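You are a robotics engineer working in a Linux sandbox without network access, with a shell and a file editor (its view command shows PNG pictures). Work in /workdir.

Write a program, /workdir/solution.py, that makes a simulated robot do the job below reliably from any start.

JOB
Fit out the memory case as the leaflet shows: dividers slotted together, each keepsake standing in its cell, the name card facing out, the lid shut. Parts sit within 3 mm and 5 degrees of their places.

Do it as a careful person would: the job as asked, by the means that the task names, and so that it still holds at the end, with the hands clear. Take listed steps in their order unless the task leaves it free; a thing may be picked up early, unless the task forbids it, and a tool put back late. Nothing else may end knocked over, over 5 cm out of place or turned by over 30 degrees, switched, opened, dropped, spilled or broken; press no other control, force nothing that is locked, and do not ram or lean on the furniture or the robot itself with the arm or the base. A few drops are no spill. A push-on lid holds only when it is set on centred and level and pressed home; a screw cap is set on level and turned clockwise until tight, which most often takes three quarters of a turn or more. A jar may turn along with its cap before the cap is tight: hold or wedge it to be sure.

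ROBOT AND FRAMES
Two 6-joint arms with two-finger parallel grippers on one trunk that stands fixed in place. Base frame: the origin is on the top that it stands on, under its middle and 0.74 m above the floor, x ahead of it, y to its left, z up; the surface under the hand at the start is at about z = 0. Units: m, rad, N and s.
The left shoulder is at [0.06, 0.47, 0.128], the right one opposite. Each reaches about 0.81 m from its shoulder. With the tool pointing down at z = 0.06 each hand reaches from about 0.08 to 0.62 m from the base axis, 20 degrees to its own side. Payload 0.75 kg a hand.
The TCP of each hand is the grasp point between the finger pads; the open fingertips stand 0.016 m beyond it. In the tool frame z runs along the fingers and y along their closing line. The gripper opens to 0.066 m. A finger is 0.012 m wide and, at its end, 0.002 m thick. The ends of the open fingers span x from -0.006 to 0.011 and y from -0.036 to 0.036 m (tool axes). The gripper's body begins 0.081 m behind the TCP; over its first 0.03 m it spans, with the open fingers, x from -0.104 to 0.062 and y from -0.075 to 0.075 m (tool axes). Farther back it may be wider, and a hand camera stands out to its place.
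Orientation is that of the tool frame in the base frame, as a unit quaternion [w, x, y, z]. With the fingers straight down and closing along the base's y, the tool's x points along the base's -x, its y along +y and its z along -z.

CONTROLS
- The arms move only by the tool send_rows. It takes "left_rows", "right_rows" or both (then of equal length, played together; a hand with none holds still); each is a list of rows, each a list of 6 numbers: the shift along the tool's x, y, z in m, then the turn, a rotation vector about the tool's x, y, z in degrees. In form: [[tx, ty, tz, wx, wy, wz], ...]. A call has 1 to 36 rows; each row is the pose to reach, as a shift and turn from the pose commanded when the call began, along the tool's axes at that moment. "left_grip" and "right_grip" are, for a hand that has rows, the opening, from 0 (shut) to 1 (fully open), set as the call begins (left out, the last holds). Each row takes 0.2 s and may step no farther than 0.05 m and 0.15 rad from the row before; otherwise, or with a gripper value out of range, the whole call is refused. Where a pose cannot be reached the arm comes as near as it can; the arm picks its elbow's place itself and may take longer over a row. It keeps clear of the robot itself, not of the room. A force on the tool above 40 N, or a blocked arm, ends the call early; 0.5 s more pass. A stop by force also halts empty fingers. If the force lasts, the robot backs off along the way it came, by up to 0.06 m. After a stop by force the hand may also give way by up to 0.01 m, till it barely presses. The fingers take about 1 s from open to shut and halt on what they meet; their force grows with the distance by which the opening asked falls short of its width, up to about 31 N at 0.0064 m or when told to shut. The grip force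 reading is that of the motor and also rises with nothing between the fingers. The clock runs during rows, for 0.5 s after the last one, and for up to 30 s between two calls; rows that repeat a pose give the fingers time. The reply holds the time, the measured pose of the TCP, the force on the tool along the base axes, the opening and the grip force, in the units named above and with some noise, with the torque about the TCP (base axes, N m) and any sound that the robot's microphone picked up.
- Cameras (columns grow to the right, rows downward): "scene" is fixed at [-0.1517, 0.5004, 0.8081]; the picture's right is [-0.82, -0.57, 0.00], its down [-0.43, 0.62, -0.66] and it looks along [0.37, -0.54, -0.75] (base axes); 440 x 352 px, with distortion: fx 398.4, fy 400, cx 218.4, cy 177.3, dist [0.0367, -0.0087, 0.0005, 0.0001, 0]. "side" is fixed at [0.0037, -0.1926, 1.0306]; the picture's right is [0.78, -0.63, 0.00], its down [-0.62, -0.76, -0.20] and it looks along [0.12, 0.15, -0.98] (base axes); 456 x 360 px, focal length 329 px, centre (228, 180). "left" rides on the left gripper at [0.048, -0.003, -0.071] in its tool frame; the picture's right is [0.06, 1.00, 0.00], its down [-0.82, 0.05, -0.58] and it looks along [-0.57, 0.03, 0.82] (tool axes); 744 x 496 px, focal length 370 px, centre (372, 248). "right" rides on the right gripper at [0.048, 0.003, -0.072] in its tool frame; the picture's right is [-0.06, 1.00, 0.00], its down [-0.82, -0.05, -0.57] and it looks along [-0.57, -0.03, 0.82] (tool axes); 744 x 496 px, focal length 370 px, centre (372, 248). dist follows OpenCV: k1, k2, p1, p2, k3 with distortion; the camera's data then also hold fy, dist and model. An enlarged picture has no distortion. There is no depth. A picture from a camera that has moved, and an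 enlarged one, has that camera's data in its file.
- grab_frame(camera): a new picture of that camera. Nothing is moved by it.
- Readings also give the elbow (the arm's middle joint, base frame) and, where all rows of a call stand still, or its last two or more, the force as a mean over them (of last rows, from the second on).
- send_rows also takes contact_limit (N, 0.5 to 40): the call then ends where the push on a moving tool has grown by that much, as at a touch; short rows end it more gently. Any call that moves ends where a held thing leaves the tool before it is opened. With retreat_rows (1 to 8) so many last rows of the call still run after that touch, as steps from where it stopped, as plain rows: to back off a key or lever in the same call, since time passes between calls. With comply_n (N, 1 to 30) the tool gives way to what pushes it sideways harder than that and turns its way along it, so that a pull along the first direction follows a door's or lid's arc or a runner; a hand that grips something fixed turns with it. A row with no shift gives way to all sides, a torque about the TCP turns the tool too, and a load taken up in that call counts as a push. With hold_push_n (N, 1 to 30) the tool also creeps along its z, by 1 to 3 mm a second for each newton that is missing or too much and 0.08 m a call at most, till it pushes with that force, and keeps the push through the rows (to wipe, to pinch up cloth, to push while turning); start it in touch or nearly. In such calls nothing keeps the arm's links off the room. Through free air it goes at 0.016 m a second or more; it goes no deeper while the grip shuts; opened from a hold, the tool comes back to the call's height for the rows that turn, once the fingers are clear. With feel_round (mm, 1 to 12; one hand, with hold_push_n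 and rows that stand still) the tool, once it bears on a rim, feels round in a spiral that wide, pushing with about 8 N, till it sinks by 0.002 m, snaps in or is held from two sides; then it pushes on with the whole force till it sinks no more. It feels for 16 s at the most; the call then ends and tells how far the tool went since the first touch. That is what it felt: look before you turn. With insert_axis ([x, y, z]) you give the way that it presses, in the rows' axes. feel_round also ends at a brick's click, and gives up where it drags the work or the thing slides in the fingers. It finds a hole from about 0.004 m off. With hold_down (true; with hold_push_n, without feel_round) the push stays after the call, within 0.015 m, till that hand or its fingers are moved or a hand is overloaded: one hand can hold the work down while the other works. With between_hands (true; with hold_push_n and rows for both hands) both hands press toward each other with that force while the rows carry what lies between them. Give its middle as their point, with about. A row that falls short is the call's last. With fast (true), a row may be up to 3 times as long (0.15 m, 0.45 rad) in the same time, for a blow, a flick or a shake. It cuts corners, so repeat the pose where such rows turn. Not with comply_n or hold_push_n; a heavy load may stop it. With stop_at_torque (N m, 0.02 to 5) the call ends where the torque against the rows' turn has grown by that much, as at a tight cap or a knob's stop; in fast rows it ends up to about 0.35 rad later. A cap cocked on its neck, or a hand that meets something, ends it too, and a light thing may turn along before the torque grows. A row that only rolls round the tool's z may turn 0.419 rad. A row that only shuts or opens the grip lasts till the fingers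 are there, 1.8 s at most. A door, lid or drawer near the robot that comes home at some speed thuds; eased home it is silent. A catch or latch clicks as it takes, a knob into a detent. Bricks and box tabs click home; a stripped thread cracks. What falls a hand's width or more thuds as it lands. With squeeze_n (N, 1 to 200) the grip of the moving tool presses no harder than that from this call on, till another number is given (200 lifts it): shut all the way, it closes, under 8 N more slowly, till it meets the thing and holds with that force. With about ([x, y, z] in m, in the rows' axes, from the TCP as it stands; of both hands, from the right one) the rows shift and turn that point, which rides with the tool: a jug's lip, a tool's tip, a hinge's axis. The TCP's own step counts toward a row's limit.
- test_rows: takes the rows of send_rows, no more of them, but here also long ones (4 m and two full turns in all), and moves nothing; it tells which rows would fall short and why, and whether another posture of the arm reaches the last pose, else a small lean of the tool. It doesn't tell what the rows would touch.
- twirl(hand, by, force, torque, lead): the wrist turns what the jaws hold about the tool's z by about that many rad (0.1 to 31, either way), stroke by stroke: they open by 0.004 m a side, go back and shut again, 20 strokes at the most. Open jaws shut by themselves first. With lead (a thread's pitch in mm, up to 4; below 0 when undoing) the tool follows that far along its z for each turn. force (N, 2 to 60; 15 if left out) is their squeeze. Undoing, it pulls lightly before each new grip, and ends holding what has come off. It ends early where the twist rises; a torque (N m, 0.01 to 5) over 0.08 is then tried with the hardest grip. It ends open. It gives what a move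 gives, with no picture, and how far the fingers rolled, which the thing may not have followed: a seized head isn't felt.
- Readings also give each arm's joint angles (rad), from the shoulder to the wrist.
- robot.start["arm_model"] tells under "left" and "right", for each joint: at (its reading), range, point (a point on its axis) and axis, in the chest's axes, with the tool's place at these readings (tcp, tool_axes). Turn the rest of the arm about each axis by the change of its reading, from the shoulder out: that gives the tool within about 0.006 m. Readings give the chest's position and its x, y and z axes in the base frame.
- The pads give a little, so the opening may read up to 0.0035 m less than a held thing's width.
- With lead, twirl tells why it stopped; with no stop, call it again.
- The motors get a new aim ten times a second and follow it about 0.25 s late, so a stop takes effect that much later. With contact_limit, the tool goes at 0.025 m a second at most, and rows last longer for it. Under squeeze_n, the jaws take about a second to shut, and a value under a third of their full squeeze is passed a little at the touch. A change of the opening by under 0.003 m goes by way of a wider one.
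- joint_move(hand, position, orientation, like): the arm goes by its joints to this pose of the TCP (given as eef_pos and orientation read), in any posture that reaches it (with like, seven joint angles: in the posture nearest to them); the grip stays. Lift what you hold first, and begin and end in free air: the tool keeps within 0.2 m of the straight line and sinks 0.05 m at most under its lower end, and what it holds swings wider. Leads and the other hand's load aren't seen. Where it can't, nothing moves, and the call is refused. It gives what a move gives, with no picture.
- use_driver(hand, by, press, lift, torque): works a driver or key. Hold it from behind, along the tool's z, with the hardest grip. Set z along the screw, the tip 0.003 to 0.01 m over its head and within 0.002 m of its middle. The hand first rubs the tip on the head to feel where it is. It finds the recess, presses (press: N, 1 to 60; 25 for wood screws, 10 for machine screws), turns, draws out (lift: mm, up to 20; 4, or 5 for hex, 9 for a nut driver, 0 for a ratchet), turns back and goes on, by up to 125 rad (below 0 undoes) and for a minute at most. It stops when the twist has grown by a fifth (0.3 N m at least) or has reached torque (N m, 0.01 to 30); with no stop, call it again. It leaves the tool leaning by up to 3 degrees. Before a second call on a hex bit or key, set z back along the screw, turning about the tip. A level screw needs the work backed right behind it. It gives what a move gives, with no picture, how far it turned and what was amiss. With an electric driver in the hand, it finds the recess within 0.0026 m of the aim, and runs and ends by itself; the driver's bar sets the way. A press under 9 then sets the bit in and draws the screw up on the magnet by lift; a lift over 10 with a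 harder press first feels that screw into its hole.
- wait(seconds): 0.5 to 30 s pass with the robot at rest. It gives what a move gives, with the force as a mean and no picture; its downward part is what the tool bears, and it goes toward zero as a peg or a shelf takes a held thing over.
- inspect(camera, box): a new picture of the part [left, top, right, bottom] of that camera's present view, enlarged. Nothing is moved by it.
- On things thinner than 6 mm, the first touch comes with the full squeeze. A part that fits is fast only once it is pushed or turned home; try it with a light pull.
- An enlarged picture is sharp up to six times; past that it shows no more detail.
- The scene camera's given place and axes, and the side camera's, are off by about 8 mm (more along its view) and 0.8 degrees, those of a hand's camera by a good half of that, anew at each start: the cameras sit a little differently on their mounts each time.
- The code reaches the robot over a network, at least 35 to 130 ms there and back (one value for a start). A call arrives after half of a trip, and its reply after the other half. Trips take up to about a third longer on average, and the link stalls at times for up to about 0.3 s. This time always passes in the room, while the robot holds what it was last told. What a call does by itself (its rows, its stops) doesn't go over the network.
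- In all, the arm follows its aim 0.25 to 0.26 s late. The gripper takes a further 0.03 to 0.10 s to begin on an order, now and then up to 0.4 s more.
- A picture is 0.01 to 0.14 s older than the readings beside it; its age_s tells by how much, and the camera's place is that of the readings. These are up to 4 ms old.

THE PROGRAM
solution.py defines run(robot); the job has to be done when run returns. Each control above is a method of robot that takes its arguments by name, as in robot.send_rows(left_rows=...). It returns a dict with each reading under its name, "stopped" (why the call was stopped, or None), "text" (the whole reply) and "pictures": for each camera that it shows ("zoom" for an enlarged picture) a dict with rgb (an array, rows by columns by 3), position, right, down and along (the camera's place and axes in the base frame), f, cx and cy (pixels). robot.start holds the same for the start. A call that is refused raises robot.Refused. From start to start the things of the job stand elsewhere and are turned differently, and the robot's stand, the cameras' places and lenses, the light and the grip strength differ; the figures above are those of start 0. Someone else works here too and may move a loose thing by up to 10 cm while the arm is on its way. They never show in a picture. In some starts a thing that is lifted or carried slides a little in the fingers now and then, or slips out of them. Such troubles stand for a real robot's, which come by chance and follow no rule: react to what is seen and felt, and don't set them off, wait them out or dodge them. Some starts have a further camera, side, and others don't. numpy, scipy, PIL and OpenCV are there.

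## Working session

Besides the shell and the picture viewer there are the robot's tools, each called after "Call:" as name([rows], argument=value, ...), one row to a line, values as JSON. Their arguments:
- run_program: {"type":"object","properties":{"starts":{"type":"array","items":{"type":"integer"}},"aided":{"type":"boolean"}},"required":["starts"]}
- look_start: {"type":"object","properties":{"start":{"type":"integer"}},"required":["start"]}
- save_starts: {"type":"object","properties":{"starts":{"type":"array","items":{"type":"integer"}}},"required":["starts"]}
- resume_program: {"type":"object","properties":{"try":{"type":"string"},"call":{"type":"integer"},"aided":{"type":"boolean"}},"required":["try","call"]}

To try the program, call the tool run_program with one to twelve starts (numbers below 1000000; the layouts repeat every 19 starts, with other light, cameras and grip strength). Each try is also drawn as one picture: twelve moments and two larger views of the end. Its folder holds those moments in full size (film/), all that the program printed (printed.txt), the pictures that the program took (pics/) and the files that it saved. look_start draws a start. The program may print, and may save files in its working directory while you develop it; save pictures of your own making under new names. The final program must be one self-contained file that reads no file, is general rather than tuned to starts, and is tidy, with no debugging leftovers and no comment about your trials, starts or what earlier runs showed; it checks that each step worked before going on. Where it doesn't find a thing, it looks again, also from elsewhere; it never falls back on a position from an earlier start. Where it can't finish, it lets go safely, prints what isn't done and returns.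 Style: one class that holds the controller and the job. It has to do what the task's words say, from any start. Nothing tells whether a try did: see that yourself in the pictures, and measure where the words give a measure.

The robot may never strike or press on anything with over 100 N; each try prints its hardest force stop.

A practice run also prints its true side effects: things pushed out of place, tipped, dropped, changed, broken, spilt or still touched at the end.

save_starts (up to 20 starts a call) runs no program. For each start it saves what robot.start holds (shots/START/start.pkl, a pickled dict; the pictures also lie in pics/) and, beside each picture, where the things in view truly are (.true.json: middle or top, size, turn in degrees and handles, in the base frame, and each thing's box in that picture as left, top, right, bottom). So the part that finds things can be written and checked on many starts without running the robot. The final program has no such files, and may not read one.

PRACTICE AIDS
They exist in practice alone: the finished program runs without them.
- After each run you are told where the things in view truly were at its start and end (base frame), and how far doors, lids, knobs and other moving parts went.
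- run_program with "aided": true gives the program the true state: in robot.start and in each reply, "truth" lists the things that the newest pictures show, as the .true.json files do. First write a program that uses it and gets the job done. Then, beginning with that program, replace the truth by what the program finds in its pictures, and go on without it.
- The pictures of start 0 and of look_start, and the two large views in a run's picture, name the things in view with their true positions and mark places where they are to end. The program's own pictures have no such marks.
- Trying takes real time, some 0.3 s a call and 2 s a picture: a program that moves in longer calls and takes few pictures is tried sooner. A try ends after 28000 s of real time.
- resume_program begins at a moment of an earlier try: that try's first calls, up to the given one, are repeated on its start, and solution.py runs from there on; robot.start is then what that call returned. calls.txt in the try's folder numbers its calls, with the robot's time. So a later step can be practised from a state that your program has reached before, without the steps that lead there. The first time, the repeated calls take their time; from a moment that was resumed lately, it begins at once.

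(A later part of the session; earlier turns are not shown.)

View /workdir/tmp/a.png

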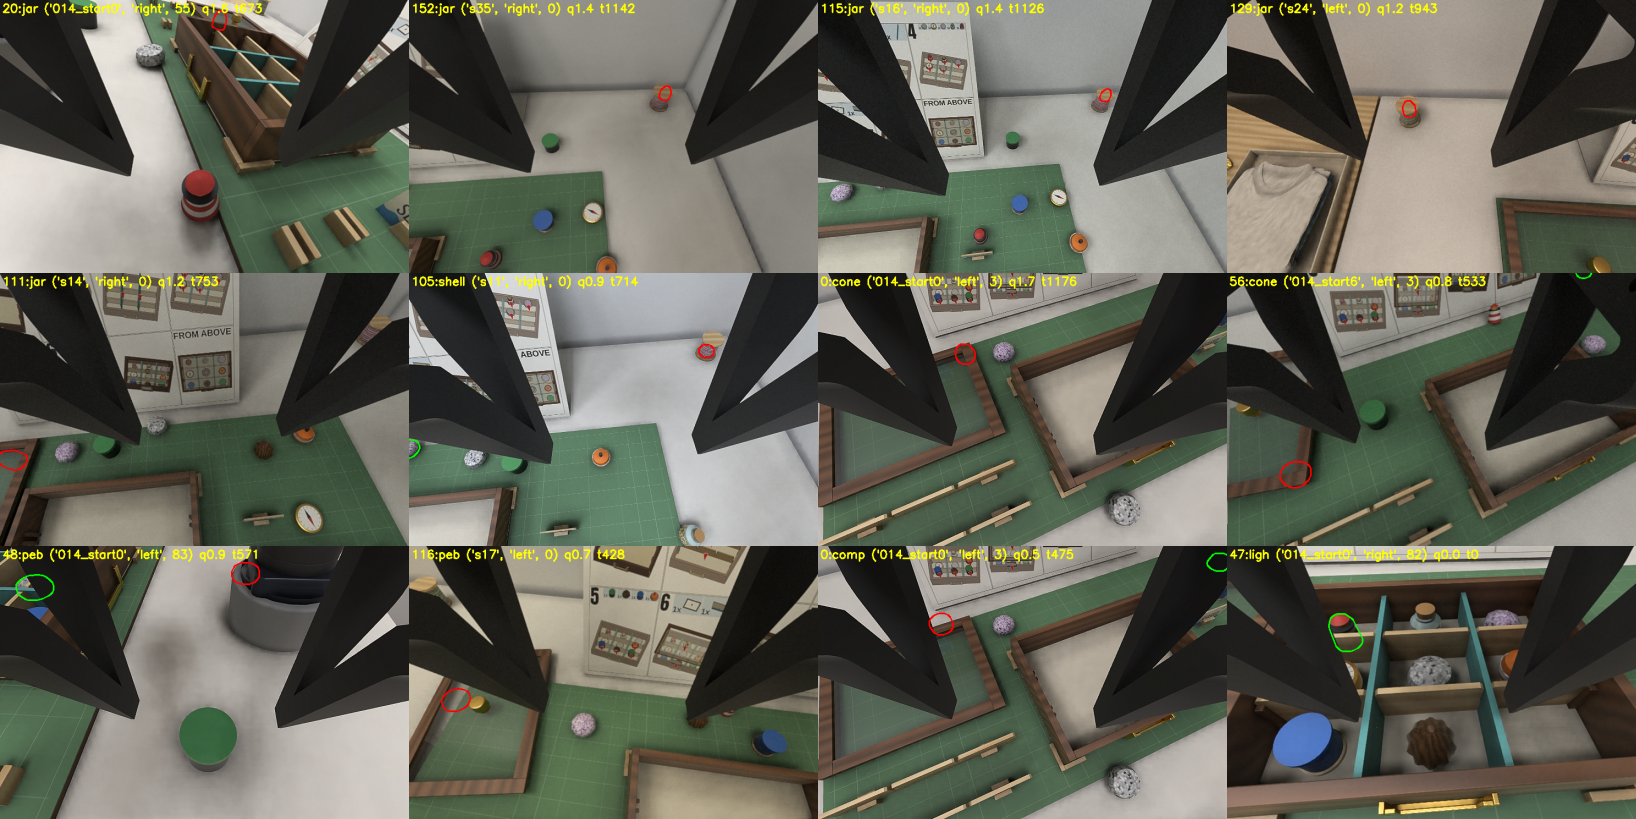

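```bash
cd /workdir && wc -l src/*.py && cat build.py && cat src/10_head.py src/20_models.py
```

```text
   93 src/10_head.py
  180 src/20_models.py
  310 src/30_arms.py
  335 src/40_vision.py
  156 src/45_things.py
  170 src/50_parts.py
   99 src/60_keepsakes.py
    3 src/90_tail.py
 1346 total
import glob,sys
src=''.join(open(f).read() for f in sorted(glob.glob('/workdir/src/[0-9]*.py')))
open('/workdir/tmp/job.py','w').write(src)
for extra in sys.argv[1:]: src+='\n\n'+open(extra).read()
open('/workdir/solution.py','w').write(src)
"""Fit out the memory case: dividers, keepsakes, name card and lid, in the leaflet's order.

Every picture is matched against a model of the board and its parts. That gives the true
pose of each hand (the motors' readings are off by millimetres) and of each part. While one
hand sets a tight part in, the other watches it. Poses are 4 x 4 matrices in the base frame;
a small change of a pose is a 6-vector: a shift of its origin and a turn about that origin.
"""
import itertools
from types import SimpleNamespace as NS

import cv2
import numpy as np
from scipy.linalg import block_diag
from scipy.ndimage import gaussian_filter1d
from scipy.spatial.transform import Rotation

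MM = 0.001
DEG = np.pi / 180
HANDS = ("left", "right")
OTHER = {"left": "right", "right": "left"}


class Trouble(Exception):
    """A step did not work out."""


# ---------------------------------------------------------------- poses

def pose(p=(0, 0, 0), R=np.eye(3)):
    T = np.eye(4)
    T[:3, :3], T[:3, 3] = R, p
    return T


def inv(T):
    return pose(-T[:3, :3].T @ T[:3, 3], T[:3, :3].T)


def apply(T, P):
    return np.asarray(P) @ T[:3, :3].T + T[:3, 3]


def rot(w):
    return cv2.Rodrigues(np.array(w, float))[0]


def turn(w):
    return pose(R=rot(w))


def at(x, y, z, yaw=0):
    """A level pose, from millimetres and degrees."""
    return pose(np.array([x, y, z]) * MM, rot([0, 0, yaw * DEG]))


def nudge(T, d, about=None):
    c = T[:3, 3] if about is None else about
    R = rot(d[3:])
    return pose(c + R @ (T[:3, 3] - c) + d[:3], R @ T[:3, :3])


def raised(T, dz):
    return pose((0, 0, dz)) @ T


def delta(A, B):
    """The change that takes pose B to pose A."""
    return np.r_[A[:3, 3] - B[:3, 3], Rotation.from_matrix(A[:3, :3] @ B[:3, :3].T).as_rotvec()]


def lever(r):
    """Carries a change of pose over to the point that lies r from its origin."""
    A = np.eye(6)
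    A[:3, 3:] = np.cross(r, np.eye(3))
    return A


def spread(shift, angle, axes=np.eye(4)):
    """A covariance of a pose, from millimetres and degrees along the axes of a pose."""
    root = block_diag(axes[:3, :3], axes[:3, :3]) * np.r_[np.ones(3) * shift * MM, np.ones(3) * angle * DEG]
    return root @ root.T


def heading(T):
    return np.arctan2(T[1, 0], T[0, 0])


def tool(p, yaw, pitch=0, roll=0):
    """Fingers down, the camera looking towards yaw; pitch swings the fingers that way (degrees)."""
    R = Rotation.from_euler("ZYX", [yaw, -pitch, roll], degrees=True).as_matrix()
    return pose(p, R @ np.diag([-1.0, 1, -1]))


# ---------------------------------------------------------------- models, in millimetres

TABLE, MAT, WALNUT, LINING = (190, 186, 180), (84, 109, 84), (100, 77, 62), (190, 182, 165)
BEECH, PLY, TEAL, PAPER, BRASS = (160, 138, 105), (192, 168, 129), (98, 154, 150), (235, 235, 235), (190, 140, 45)
# The keepsakes' paints: mean and spread of log brightness, log red to green, log blue to green and log roughness.
PAINTS = {
    "red": ((-0.7, 0.9, -0.07, -3.2), (0.45, 0.18, 0.06, 1.2)),
    "white": ((-0.2, 0.05, -0.04, -2.6), (0.35, 0.06, 0.04, 1.2)),
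    "dial": ((-0.02, 0.04, -0.04, -3.1), (0.22, 0.03, 0.03, 1.0)),
    "black": ((-1.35, 0.05, -0.03, -2.6), (0.4, 0.15, 0.1, 0.9)),
    "brass": ((-0.65, 0.17, -0.52, -2.5), (0.55, 0.13, 0.22, 0.7)),
    "sand": ((-0.85, 0.09, -0.24, -2.6), (0.35, 0.06, 0.08, 0.45)),
    "glass": ((-0.35, -0.08, -0.03, -3.0), (0.35, 0.035, 0.04, 0.8)),
    "cork": ((-0.45, 0.25, -0.35, -3.6), (0.3, 0.05, 0.06, 1.1)),
    "lilac": ((-0.35, 0.09, 0.11, -2.8), (0.4, 0.045, 0.05, 0.45)),
    "granite": ((-0.35, 0.01, -0.01, -2.65), (0.4, 0.03, 0.03, 0.45)),
    "orange": ((-0.6, 0.57, -0.64, -3.4), (0.3, 0.08, 0.12, 1.0)),
    "navy": ((-1.3, -0.21, 0.35, -3.2), (0.35, 0.1, 0.09, 0.6)),
    "blue": ((-0.58, -0.37, 0.48, -3.9), (0.3, 0.06, 0.06, 1.0)),
    "brown": ((-1.3, 0.27, -0.31, -2.75), (0.35, 0.06, 0.08, 0.4)),
    "pine": ((-2.0, -0.22, -0.22, -3.1), (0.35, 0.12, 0.1, 0.9)),
    "green": ((-0.62, -0.5, -0.41, -3.8), (0.3, 0.07, 0.06, 1.0)),
}
MAT_X, MAT_Y, MAT_Z = (-114.8, 184.3), (-374.5, 384.6), 6.0
FLOOR_Z, RIM_Z = 11.3, 49.8
SIGNS = (-1, 1)


def shape(boxes, lines=(), printed=False):
    """Boxes (colour, x, y, z ranges) and pale ruled lines, with points along all their edges."""
    lo = np.array([[min(r) for r in b[1:]] for b in boxes]) * MM
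    hi = np.array([[max(r) for r in b[1:]] for b in boxes]) * MM
    edges = [(np.array(a) * MM, np.array(b) * MM, np.zeros((2, 3))) for a, b in lines]
    for corners in np.stack([lo, hi], 1)[(hi - lo).max(1) < 1]:
        for k, i, j in ((0, 1, 2), (1, 2, 0), (2, 0, 1)):
            for u, v in ((0, 0), (0, 1), (1, 0), (1, 1)):
                a = corners[0].copy()
                a[i], a[j] = corners[u, i], corners[v, j]
                b = a.copy()
                b[k] = corners[1, k]
                if b[k] - a[k] > 4.5 * MM:
                    edges.append((a, b, np.eye(3)[[i, j]] * [[2 * u - 1], [2 * v - 1]]))
    line = np.unique([np.where(a == b, a, 9) for a, b, _ in edges], axis=0, return_inverse=True)[1].ravel()
    count = [max(int(np.linalg.norm(b - a) / MM), 3) for a, b, _ in edges]
    edge = np.repeat(np.arange(len(edges)), count)
    step = np.array([(b - a) / n for (a, b, _), n in zip(edges, count)])[edge]
    points = np.array([e[0] for e in edges])[edge] + step * np.concatenate([np.arange(n) + 0.5 for n in count])[:, None]
    return NS(lo=lo, hi=hi, colour=np.array([b[0] for b in boxes], float), points=points, step=step,
              edge=line[edge], faces=np.array([e[2] for e in edges])[edge], ruled=edge < len(lines), printed=printed,
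              radius=0)


def board_shape():
    """The table, the walls, and the mat with its stops and stands. The origin is on the table, under the case's middle."""
    boxes = [(TABLE, (-2000, 2000), (-2000, 2000), (-10, 0)), (MAT, MAT_X, MAT_Y, (0, MAT_Z)),
             (TABLE, (420, 2000), (-2000, 2000), (0, 900)), (TABLE, (-2000, 2000), (-2000, -640), (0, 900))]
    for s in SIGNS:
        for t in SIGNS:
            boxes += [(BEECH, (t * 85, t * 90), (s * 87, s * 120), (6, 13.7)),
                      (BEECH, (t * 57, t * 90), (s * 115, s * 120), (6, 13.7))]
        boxes += [(BEECH, (x + s * 2.6, x + s * 7.5), (y - 10, y + 10), (6, 17.7))
                  for x in (-80, -33) for y in (190.1, 330.1, -175, -285)]
        boxes += [(BEECH, (20 + s * 1.6, 20 + s * 6.5), (-205, -185), (6, 17.7))]
    lines = [((x, -368, 6), (x, 378, 6)) for x in -107.16 + 25.4 * np.arange(12)]
    lines += [((-108, y, 6), (178, y, 6)) for y in -364.35 + 25.4 * np.arange(30)]
    return shape(boxes, lines)


def case_shape():
    boxes = [(LINING, (-76.1, 76.1), (-106.1, 106.1), (6, FLOOR_Z)),
             (BRASS, (-89.3, -83.9), (-26.5, 26.5), (10.3, 11.2)), (BRASS, (-89.3, -87.5), (-26.5, 26.5), (10.3, 14.8))]
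    for s in SIGNS:
        boxes += [(WALNUT, (s * 76.1, s * 83.9), (-114, 114), (6, RIM_Z)),
                  (WALNUT, (-83.9, 83.9), (s * 106.1, s * 114), (6, RIM_Z)),
                  (BRASS, (-89.3, -83.9), (s * 26.5, s * 29.1), (10.3, 31.9)),
                  (BRASS, (-89.3, -87.5), (s * 21.4, s * 26.5), (10.3, 31.9))]
        boxes += [(WALNUT, (x + t * 2.7, x + t * 6.4), (s * 101.2, s * 106.1), (FLOOR_Z, 36.6))
                  for x in (-26, 26) for t in SIGNS]
    return shape(boxes)


def divider_shape(colour, half, slot, side):
    """A strip along y, about its middle, with two slots in its upper (side 1) or lower half."""
    spans = (-half, -slot - 2.4), (-slot + 2.4, slot - 2.4), (slot + 2.4, half)
    return shape([(colour, (-2, 2), (-half, half), (-15 * side, 0))]
                 + [(colour, (-2, 2), y, (0, 15 * side)) for y in spans])


def lid_shape():
    """The lid's frame and knob. The origin is in the middle of its underside."""
    return shape([(WALNUT, (s * 68, s * 84), (-114, 114), (5, 13.2)) for s in SIGNS]
                 + [(WALNUT, (-84, 84), (s * 98, s * 114), (5, 13.2)) for s in SIGNS]
                 + [(BRASS, (-11, 11), (-11, 11), (9.5, 30.5))])


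def round_shape(tip, foot, *bands):
    """A thing that is round about its upright axis, to be held with the fingertips at the height tip.

    foot is the radius of its base. Each band is a paint and the points (radius, height) that its outline runs through.
    """
    outline = np.array([(0, 0), (foot, 0)] + [point for band in bands for point in band[1:]], float) * MM
    paints = [list(PAINTS).index(band[0]) for band in bands for _ in band[1:]]
    radius, height = outline.max(0)
    form = shape([(TABLE, (-radius / MM, radius / MM), (-radius / MM, radius / MM), (0, height / MM))])
    vars(form).update(outline=outline, radius=radius, height=height, foot=foot * MM, tip=tip * MM,
                      width=2 * np.interp(np.linspace(tip * MM, height, 60), *outline.T[::-1]).max())
    form.fine, form.rough = (skin(outline, paints[:1] + paints, spacing * MM) for spacing in (1.1, 4))
    form.leaning = np.array([leaning(form.fine.points, tilt * DEG) for tilt in range(42, -1, -1)])
    return form


def leaning(points, tilt):
    """How far out from the mat's edge, and how high, a thing's base is when it rests on that edge with this tilt."""
    x, _, z = (points @ rot([0, tilt, 0]).T).T
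    return -x[z - z.min() < MAT_Z * MM].min(), -z.min(), tilt


def skin(outline, paints, spacing):
    """Points spread over a round surface, with their paints and their normals, whose length is their area."""
    points, normals, kinds = [], [], []
    for a, b, paint in zip(outline, outline[1:], paints):
        rings = int(np.linalg.norm(b - a) / spacing) + 1
        for r, z in a + np.outer(np.arange(rings) + 0.5, b - a) / rings:
            count = int(2 * np.pi * r / spacing) + 3
            out = np.exp(1j * (np.arange(count) * 2 * np.pi / count + len(points)))
            (dr, dz), arc = (b - a) / rings, 2 * np.pi * r / count
            points.append(np.c_[r * out.real, r * out.imag, np.full(count, z)])
            normals.append(np.c_[dz * out.real, dz * out.imag, np.full(count, -dr)] * arc)
            kinds += [paint] * count
    return NS(points=np.vstack(points), normals=np.vstack(normals), paint=np.array(kinds))


# Flat parts: their shape, where they wait on the board and where they belong in the case.
LONG, SHORT = divider_shape(PLY, 105.4, 36, 1), divider_shape(TEAL, 75.4, 26, -1)
CARD = shape([(PAPER, (-1, 1), (-25, 25), (-16, 16))], printed=True)
PARTS = {
    "far long divider": (LONG, at(-33, 260.1, 21), at(26, 0, FLOOR_Z + 15)),
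    "near long divider": (LONG, at(-80, 260.1, 21), at(-26, 0, FLOOR_Z + 15)),
    "left short divider": (SHORT, at(-33, -230, 21), at(0, 36, FLOOR_Z + 15, 90)),
    "right short divider": (SHORT, at(-80, -230, 21), at(0, -36, FLOOR_Z + 15, 90)),
    "name card": (CARD, at(20, -195, 22), at(-85.7, 0, FLOOR_Z + 16)),
}

# Keepsakes in the leaflet's order: their shape and the middle of their cell.
KEEPSAKES = {
    "lighthouse": (round_shape(9.5, 12.2, ("red", (11.2, 4.5)), ("white", (10.3, 10)), ("red", (9.4, 15)), ("white", (8.7, 19.8)),
                               ("black", (10.2, 19.8), (10.2, 21.4), (6, 21.4)), ("brass", (6, 25.6)),
                               ("red", (7.9, 25.8), (0, 31.2))), at(52, 72, FLOOR_Z)),
    "sand jar": (round_shape(6, 13.2, ("sand", (13.2, 15.2)), ("glass", (13.2, 18.7), (8, 23), (8.8, 24.7), (7.2, 24.7)),
                             ("cork", (7.9, 30.7), (0, 30.7))), at(52, 0, FLOOR_Z)),
    "shell": (round_shape(5, 9, ("lilac", (14.5, 3), (17.3, 8.5), (16, 15), (11, 20), (4, 22), (0, 22))), at(52, -72, FLOOR_Z)),
    "compass": (round_shape(5, 17.3, ("brass", (17.3, 12.5), (15.5, 13.8), (14.4, 14)), ("dial", (0, 14))), at(0, 72, FLOOR_Z)),
    "pebble": (round_shape(4, 9, ("granite", (15.5, 3), (17.7, 8), (15.3, 14.4), (6, 18.8), (0, 18.8))), at(0, 0, FLOOR_Z)),
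    "buoy": (round_shape(5.5, 8, ("orange", (13.5, 4), (14.5, 8)), ("white", (15.5, 8), (15.5, 12.5), (14.5, 12.5)),
                         ("orange", (12.7, 18.3), (3, 22.5)), ("black", (2.9, 30), (0, 30))), at(0, -72, FLOOR_Z)),
    "reel": (round_shape(8, 15.1, ("sand", (15.1, 2.8), (13.6, 2.8)), ("navy", (13.6, 23.2)),
                         ("blue", (15.1, 23.2), (15.1, 26), (0, 26))), at(-52, 72, FLOOR_Z)),
    "larch cone": (round_shape(5.5, 9.5, ("brown", (14.5, 4), (15, 10.3), (11.8, 20.7), (2, 31), (0, 31))), at(-52, 0, FLOOR_Z)),
    "film tub": (round_shape(12, 15.1, ("pine", (15.1, 24.3)), ("green", (16.2, 24.3), (16.2, 29), (0, 29))), at(-52, -72, FLOOR_Z)),
}
CELL_PITCHES = (0, 7, -7, 14, -14, 20, -20)
# Level places where a keepsake can be set down on its way, to be taken anew.
FREE_SPOTS = [(x, y, MAT_Z) for x in (145, 100) for y in (0, -50, 50, -170, -230)] + [(-56, -230, MAT_Z)] + [(-160, y, 0) for y in (0, -70, 70, -140)]

# A finger's outline as its camera sees it (tool frame, y outwards from the pad), and the camera's mount.
FINGER = np.array([[-18.63, 4.62, -33.88], [-0.81, -0.39, 14.96], [6.36, -0.33, 15.06],
                   [8.72, 1.09, 16.11], [14.78, 14.1, -13.88]]) * MM
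MOUNT = {"left": pose((0.04745, -0.00266, -0.07186), rot([-0.48989, -0.46196, 1.45888])),
         "right": pose((0.04744, 0.00277, -0.07101), rot([-0.46912, -0.49831, 1.57474]))}
FULL_OPEN, CARRY_HEIGHT, HOVER = 0.066, 0.095, 45
# Balls (x, y, z, radius) along a finger's corners and round the rest of the gripper, in the tool frame.
FINGER_HULL = np.vstack([np.linspace(tip, root, 9) for tip, root in (
    ([0, 1, 14, 1], [-26, 8, -52, 1]), ([0, 1, 14, 1], [-26, 29, -52, 1]), ([4, 1, 14, 1], [0, 29, -52, 1]),
    ([8, 1, 14, 1], [26, 8, -52, 1]), ([8, 1, 14, 1], [26, 29, -52, 1]))]) * MM
GRIPPER_HULL = np.array([[0, y, -88, 28] for y in (-56, -20, 20, 56)]
                        + [[-86, 0, -118, 34], [-50, 0, -122, 20], [55, 0, -82, 14], [0, 0, -140, 40]]) * MM
# The leaflet's stand leans back from just behind the board.
LEAFLET = shape([(PAPER, (0, 150), (-208, 208), (0, 320))]), at(207, 8, 0) @ turn([0, 30 * DEG, 0])
```

```bash
cd /workdir && cat src/30_arms.py
```

```text
class MemoryCaseJob:
    """The controller and the job."""

    def __init__(self, robot):
        self.robot = robot
        self.now = robot.start
        self.random = np.random.default_rng(0)
        self.arms = {hand: self.make_arm(hand) for hand in HANDS}
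        self.bodies = {}

    # ------------------------------------------------------------ kinematics

    def make_arm(self, hand):
        start, joints = self.robot.start, [0, 1, 3, 4, 5, 6]
        model, chest = start["arm_model"][hand], np.array(start["chest position"])
        axis = np.array(model["axis"])[joints]
        tcp = pose(model["tcp"] + chest, Rotation.from_matrix(np.transpose(model["tool_axes"])).as_matrix())
        limits = np.array(model["range"])[joints]
        limits[2] = limits[2, 0] + 0.15, min(limits[2, 1], 2.76)  # the elbow stays off straight and off fully folded
        return NS(zero=np.array(model["at"])[joints], range=limits, joints=joints,
                  point=np.array(model["point"])[joints] + chest, axis=axis / np.linalg.norm(axis, axis=1)[:, None],
                  tcp=tcp, aim=tcp, grip=1.0, fixes=[], gain=None, held=None, mount=MOUNT[hand], tint=np.zeros(3, np.float32),
                  sag=np.array([0, -7, 2, 0, 0, 0]) * 1e-3, stick=np.array([5, 11, 6, 1.5, 1.5, 3.5]) * 1e-3,
                  given_mount=inv(tcp) @ self.make_view(hand, start["pictures"][hand]).given)

    def forward(self, hand, q):
        """The tool's pose at joint angles q, and its Jacobian."""
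        arm, R, p = self.arms[hand], np.eye(3), np.zeros(3)
        axes, points = np.zeros((6, 3)), np.zeros((6, 3))
        for i in range(6):
            axes[i], points[i] = R @ arm.axis[i], R @ arm.point[i] + p
            R = R @ rot(arm.axis[i] * (q[i] - arm.zero[i]))
            p = points[i] - R @ arm.point[i]
        T = pose(p, R) @ arm.tcp
        return T, np.vstack([np.cross(axes, T[:3, 3] - points).T, axes.T])

    def inverse(self, hand, T, q=None):
        """Joint angles that give the pose T, or None."""
        arm = self.arms[hand]
        if q is None:
            a, b = (P[:2, 3] - arm.point[0, :2] for P in (T, arm.tcp))
            swing = np.angle(complex(*a) / complex(*b))
            q = [arm.zero[0] + arm.axis[0, 2] * swing, 0.3, 1.3, 0, 1.55, 0]
        q = np.array(q, float)
        for _ in range(25):
            reached, J = self.forward(hand, q)
            error = delta(T, reached)
            if np.abs(error).max() < 1e-5:
                q[5] = np.angle(np.exp(1j * q[5]))
                return q
            step = np.linalg.solve(J.T @ J + 1e-5 * np.eye(6), J.T @ error)
            q += step * min(1, 0.6 / np.abs(step[:5]).max())
        return None

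    def posture(self, hand, goal):
        """Joint angles for a true pose, if they leave room for corrections; else None."""
        arm = self.arms[hand]
        q = self.inverse(hand, goal)
        if q is not None:
            q = self.inverse(hand, nudge(goal, -self.misreading(hand, q)[0]), q)
        margin = np.array([0.1, 0.04, 0.07, 1.5, 0.06, 0.1])
        if q is None or (q < arm.range[:, 0] + margin).any() or (q > arm.range[:, 1] - margin).any() or q[4] < 0.2:
            return None
        return q

    def reading(self, hand):
        """The tool's pose and the joint angles as the motors read them."""
        w, x, y, z = self.now[hand + "_orientation"]
        T = pose(self.now[hand + "_eef_pos"], Rotation.from_quat([x, y, z, w]).as_matrix())
        q = np.array(self.now[hand + "_joint angles"])[self.arms[hand].joints]
        reached, J = self.forward(hand, q)
        A = J / np.repeat([0.1 * MM, 0.0006], 3)[:, None]
        b = delta(T, reached) / np.repeat([0.1 * MM, 0.0006], 3)
        q = q + np.linalg.solve(A.T @ A + np.eye(6) / 0.0006 ** 2, A.T @ b)
        return self.forward(hand, q)[0], q

    # ------------------------------------------------------------ true pose against read pose

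    @staticmethod
    def kinship(A, B):
        """Prior covariance of the reading's error between two lists of postures."""
        apart = (((np.array([a.q for a in A])[:, None] - [b.q for b in B]) * [0.6, 1, 1, 1, 1, 0.15]) ** 2).sum(2)
        joint = (np.array([15, 30, 30, 20, 30, 20]) ** 2
                 + np.array([3, 12, 12, 6, 10, 3]) ** 2 * np.exp(-apart / 2 / 1.0 ** 2)[..., None]
                 + np.array([0.7, 1, 1, 1.5, 1.5, 1.5]) ** 2 * np.exp(-np.sqrt(apart) / 0.15)[..., None]) * 1e-6
        K = np.einsum("aik,abk,bjk->aibj", [a.J for a in A], joint, [b.J for b in B], optimize=True)
        K += np.einsum("aik,kl,bjl->aibj", [a.base for a in A], spread(15, 1.2), [b.base for b in B], optimize=True)
        return K.reshape(6 * len(A), 6 * len(B))

    def station(self, hand, q):
        T, J = self.forward(hand, q)
        return NS(q=q, J=J, base=lever(T[:3, 3] - self.arms[hand].point[0]))

    def misreading(self, hand, q, doubt=False):
        """The change from the read to the true pose at q (a Gaussian process over the camera's fixes)."""
        arm, here = self.arms[hand], [self.station(hand, q)]
        if not arm.fixes:
            return np.zeros(6), self.kinship(here, here)
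        K = self.kinship(here, arm.fixes)
        return K @ arm.weights, self.kinship(here, here) - K @ arm.gain @ K.T + spread(0.1, 0.03) if doubt else None

    def learn(self, hand, q, error, covariance):
        arm, fix = self.arms[hand], self.station(hand, q)
        fix.error, fix.covariance = error, covariance + spread(0.1, 0.03)
        arm.fixes = [f for f in arm.fixes if np.abs(f.q - q).max() > 0.01][-90:] + [fix]
        arm.gain = np.linalg.inv(self.kinship(arm.fixes, arm.fixes) + block_diag(*[f.covariance for f in arm.fixes]))
        arm.weights = arm.gain @ np.concatenate([f.error for f in arm.fixes])

    def where(self, hand):
        """The tool's true pose."""
        T, q = self.reading(hand)
        return nudge(T, self.misreading(hand, q)[0])

    def to_read(self, hand, goal):
        """What the motors read when the tool truly is at goal."""
        T, q = goal, None
        for _ in range(2):
            q = self.inverse(hand, T, q)
            if q is None:
                raise Trouble(f"the {hand} hand cannot reach there")
            T = nudge(goal, -self.misreading(hand, q)[0])
        return T

    # ------------------------------------------------------------ motion

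    def play(self, hand, aims, **options):
        """Runs commanded poses, one a row. False if the arm stopped short."""
        arm = self.arms[hand]
        for first in range(0, len(aims), 36):
            steps = [delta(inv(arm.aim) @ T, np.eye(4)) for T in aims[first:first + 36]]
            rows = [np.r_[d[:3], d[3:] / DEG].tolist() for d in steps]
            self.now = self.robot.send_rows(**{hand + "_rows": rows}, **options)
            short = bool(self.now["stopped"]) or "out of reach" in self.now["text"]
            arm.aim = self.reading(hand)[0] if short else aims[first:first + 36][-1]
            if arm.held:
                self.bodies[arm.held].T = self.where(hand) @ self.bodies[arm.held].grasp
            if short:
                return False
        return True

    def route(self, hand, goals, speed):
        """Joint angles along straight lines through true poses, easing in and out; speed is in m a row."""
        a, qa = self.reading(hand)
        path = [qa]
        for goal in goals:
            b = self.to_read(hand, goal)
            qb = self.inverse(hand, b)
            count = int(max(np.linalg.norm(b[:3, 3] - a[:3, 3]) / speed, np.abs(qb - qa)[[0, 5]].max() / 0.16,
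                            np.linalg.norm(delta(b, a)[3:]) / 0.1)) + 1
            share = np.arange(1, count + 1) / count
            for s in share - 0.25 * np.sin(2 * np.pi * share) / (2 * np.pi):
                between = pose(a[:3, 3] + s * (b[:3, 3] - a[:3, 3]), self.forward(hand, qa + s * (qb - qa))[0][:3, :3])
                q = self.inverse(hand, between, path[-1])
                path.append(qa + s * (qb - qa) if q is None else q)
            a, qa = b, qb

    def follow(self, hand, path, free=True, **options):
        """Leads the joints along a path, aiming ahead of each by its friction; in free air, learns that friction."""
        arm, aims = self.arms[hand], []
        way = np.clip(np.diff(path, axis=0) / 0.0015, -1, 1)
        lead = path[1:] + arm.sag + way * arm.stick
        for q in lead:
            last = aims[-1] if aims else arm.aim
            d = delta(self.forward(hand, q)[0], last)
            count = int(max(np.linalg.norm(d[:3]) / 0.049, np.linalg.norm(d[3:]) / 0.148)) + 1
            aims += [nudge(last, d * (i + 1) / count) for i in range(count)]
        done = self.play(hand, aims, **options)
        if done and free:
            miss = np.clip(path[-1] - self.reading(hand)[1], -0.012, 0.012)
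            arm.sag = arm.sag + (0.45 if len(path) > 3 else 0.25) * miss
            arm.stick = np.clip(arm.stick + 0.12 * way[-1] * miss, 0.0005, 0.02)
        return done

    def move(self, hand, *goals, speed=0.034, **options):
        return self.follow(hand, self.route(hand, goals, speed), **options)

    def settle(self, hand, goal, within=0.7 * MM, tries=5):
        """Corrects in small steps until the tool is at goal."""
        for _ in range(tries):
            error = delta(goal, self.where(hand)) * [1, 1, 0.6, 0.04, 0.04, 0.04]
            if np.linalg.norm(error) < within:
                break
            self.move(hand, goal)

    def set_grip(self, hand, width, **options):
        arm = self.arms[hand]
        arm.grip = float(np.clip(width / FULL_OPEN, 0, 1))
        self.play(hand, [arm.aim], **{hand + "_grip": arm.grip}, **options)
        return self.now[hand + "_opening"]

    # ------------------------------------------------------------ keeping clear

    @staticmethod
    def gripper_hull(T, width):
        """Balls (x, y, z, radius) that stand for the fingers and the gripper."""
        balls = np.vstack([(FINGER_HULL + [0, width / 2, 0, 0]) * [1, s, 1, 1] for s in SIGNS] + [GRIPPER_HULL])
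        return np.c_[apply(T, balls[:, :3]), balls[:, 3]]

    def hull(self, hand, T, q, width):
        """The same with the forearm and the elbow."""
        arm = self.arms[hand]
        elbow = arm.point[2]
        for i in (1, 0):
            elbow = rot(arm.axis[i] * (q[i] - arm.zero[i])) @ (elbow - arm.point[i]) + arm.point[i]
        forearm = np.linspace(apply(T, [0, 0, -0.2]), elbow, 7)
        return np.vstack([self.gripper_hull(T, width), np.c_[forearm, [0.045] * 6 + [0.085]]])

    def room(self, balls, ignore=()):
        """The least distance from the balls to the things on the table and to the robot's feet and post."""
        P, radius = balls[:, :3], balls[:, 3]

        def to_drum(Q, centre, r, top):
            return np.maximum(np.linalg.norm(Q[:, :2] - centre, axis=1) - r, Q[:, 2] - top)
        gaps = [to_drum(P, 0, 0.053, 0.09), to_drum(P, np.outer(P[:, 2] - 0.07, [-0.3, 0]), 0.035, 1)]
        gaps += [to_drum(P, arm.point[0, :2], 0.112, 0.13) for arm in self.arms.values()]
        for name, body in self.bodies.items():
            s, Q = body.shape, apply(inv(body.T), P)
            if name in ignore:
                continue
            if s.radius:
                gaps.append(np.maximum(to_drum(Q, 0, s.radius, s.height), -Q[:, 2]))
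            else:
                out = np.abs(Q[:, None] - (s.lo + s.hi) / 2) - (s.hi - s.lo) / 2
                gaps.append((np.linalg.norm(np.maximum(out, 0), axis=2) + np.minimum(out.max(2), 0)).min(1))
        return (np.min(gaps, 0) - radius).min()

    def apart(self, balls, others):
        return (np.linalg.norm(balls[:, None, :3] - others[:, :3], axis=2) - balls[:, 3:] - others[:, 3]).min()

    def present_hull(self, hand):
        return self.hull(hand, self.where(hand), self.reading(hand)[1], self.now[hand + "_opening"])

    def travel(self, hand, goal, height=0.10, speed=0.034):
        """Goes up to a safe height, across by the clearest of a few ways, and down to goal."""
        arm, here = self.arms[hand], self.where(hand)
        other, width = self.present_hull(OTHER[hand]), self.now[hand + "_opening"]
        first, last = ([raised(T, height - T[2, 3])] * int(T[2, 3] < height - 0.004) for T in (here, goal))
        if np.linalg.norm(goal[:2, 3] - here[:2, 3]) < 0.012 and np.linalg.norm(delta(goal, here)[3:]) < 0.2:
            first = last = []
        a, b = ([here] + first)[-1], (last + [goal])[0]
        half = self.forward(hand, (self.reading(hand)[1] + self.inverse(hand, self.to_read(hand, b))) / 2)[0]
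        middle = (a[:3, 3] + b[:3, 3]) / 2
        front = np.r_[self.bodies["board"].T[0, 3], middle[1:]]
        best = None
        for via in (None, half[:3, 3], front, front + [0, 0, 0.06], front + [0.07, 0, 0.03], middle + [0, 0, 0.1]):
            try:
                path = self.route(hand, first + ([] if via is None else [pose(via, half[:3, :3])]) + last + [goal], speed)
            except Trouble:
                continue
            gap = 0.02 if ((path > arm.range[:, 0]) & (path < arm.range[:, 1])).all() else -1
            for q in path[1:-1]:
                T = nudge(self.forward(hand, q)[0], self.misreading(hand, q)[0])
                if min(np.linalg.norm(T[:2, 3] - end[:2, 3]) for end in (here, goal)) > 0.012:
                    balls = self.hull(hand, T, q, width)
                    gap = min(gap, self.room(balls, [arm.held]), self.apart(balls, other) - 0.01)
            if best is None or gap > best[0] + 0.002:
                best = gap, path
            if gap > 0.008:
                break
        if best is None or best[0] < -0.008 or not self.follow(hand, best[1]):
            raise Trouble(f"the {hand} hand has no clear way")

    def parking(self, hand):
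        """The hand's place aside, in front of its own shoulder."""
        return tool(self.arms[hand].point[0] * [1, 0.96, 0] + [0.25, 0, 0.2], 0)

    def is_parked(self, hand):
        return np.linalg.norm(np.array(self.now[hand + "_eef_pos"]) - self.parking(hand)[:3, 3]) < 0.05

    def park(self, hand):
        if not self.is_parked(hand):
            self.travel(hand, self.parking(hand))

    def viewpoint(self, hand, target, bearing, distance, height, rise=8):
        """The tool pose from which the camera sees target that many degrees beyond its picture's middle."""
        T = tool((0, 0, 0), bearing, np.arctan2(distance, height) / DEG - 35 - rise)
        camera = target + [-distance * np.cos(bearing * DEG), -distance * np.sin(bearing * DEG), height]
        return pose(camera - apply(T, self.arms[hand].mount[:3, 3]), T[:3, :3])

    def bearing(self, hand, point):
        """The direction from the hand's shoulder to a point, in degrees."""
        return np.angle(complex(*(point[:2] - self.arms[hand].point[0, :2])), deg=True)

    def vantage(self, hand, points, avoid, face=(0, 0, 0)):
        """A pose from which this hand sees the points between its fingers while the other hand fills the hulls in avoid.

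        It looks as squarely as it can onto a face with the given normal.
        """
        view = self.make_view(hand, self.robot.start["pictures"][hand])
        blocked = cv2.dilate(self.finger_pixels(view, FULL_OPEN), np.ones((31, 31), np.uint8))
        target, options = points.mean(0), []
        natural = self.bearing(hand, target) * 0.8
        for bearing in natural + np.arange(-50, 51, 10):
            for distance in np.arange(0.18, 0.4, 0.02):
                for height in (0.12, 0.15, 0.19, 0.23):
                    sight = np.array([distance * np.cos(bearing * DEG), distance * np.sin(bearing * DEG), -height])
                    length = np.linalg.norm(sight)
                    cost = length + abs(bearing - natural) / 700 - 0.4 * min(abs(sight @ face) / length, 0.65)
                    options.append((cost, bearing, distance, height))
        for _, bearing, distance, height in sorted(options):
            T = self.viewpoint(hand, target, bearing, distance, height, rise=4)
            if self.read_at(blocked, self.project(view, points, T @ self.arms[hand].mount)[0][None], 1).any():
                continue
            q = self.posture(hand, T)
            if q is not None:
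                balls = self.hull(hand, T, q, FULL_OPEN)
                if self.room(balls) > 0.015 and self.apart(balls, np.vstack(avoid)) > 0.035:
                    return T
        raise Trouble(f"the {hand} hand finds no place to watch from")
```

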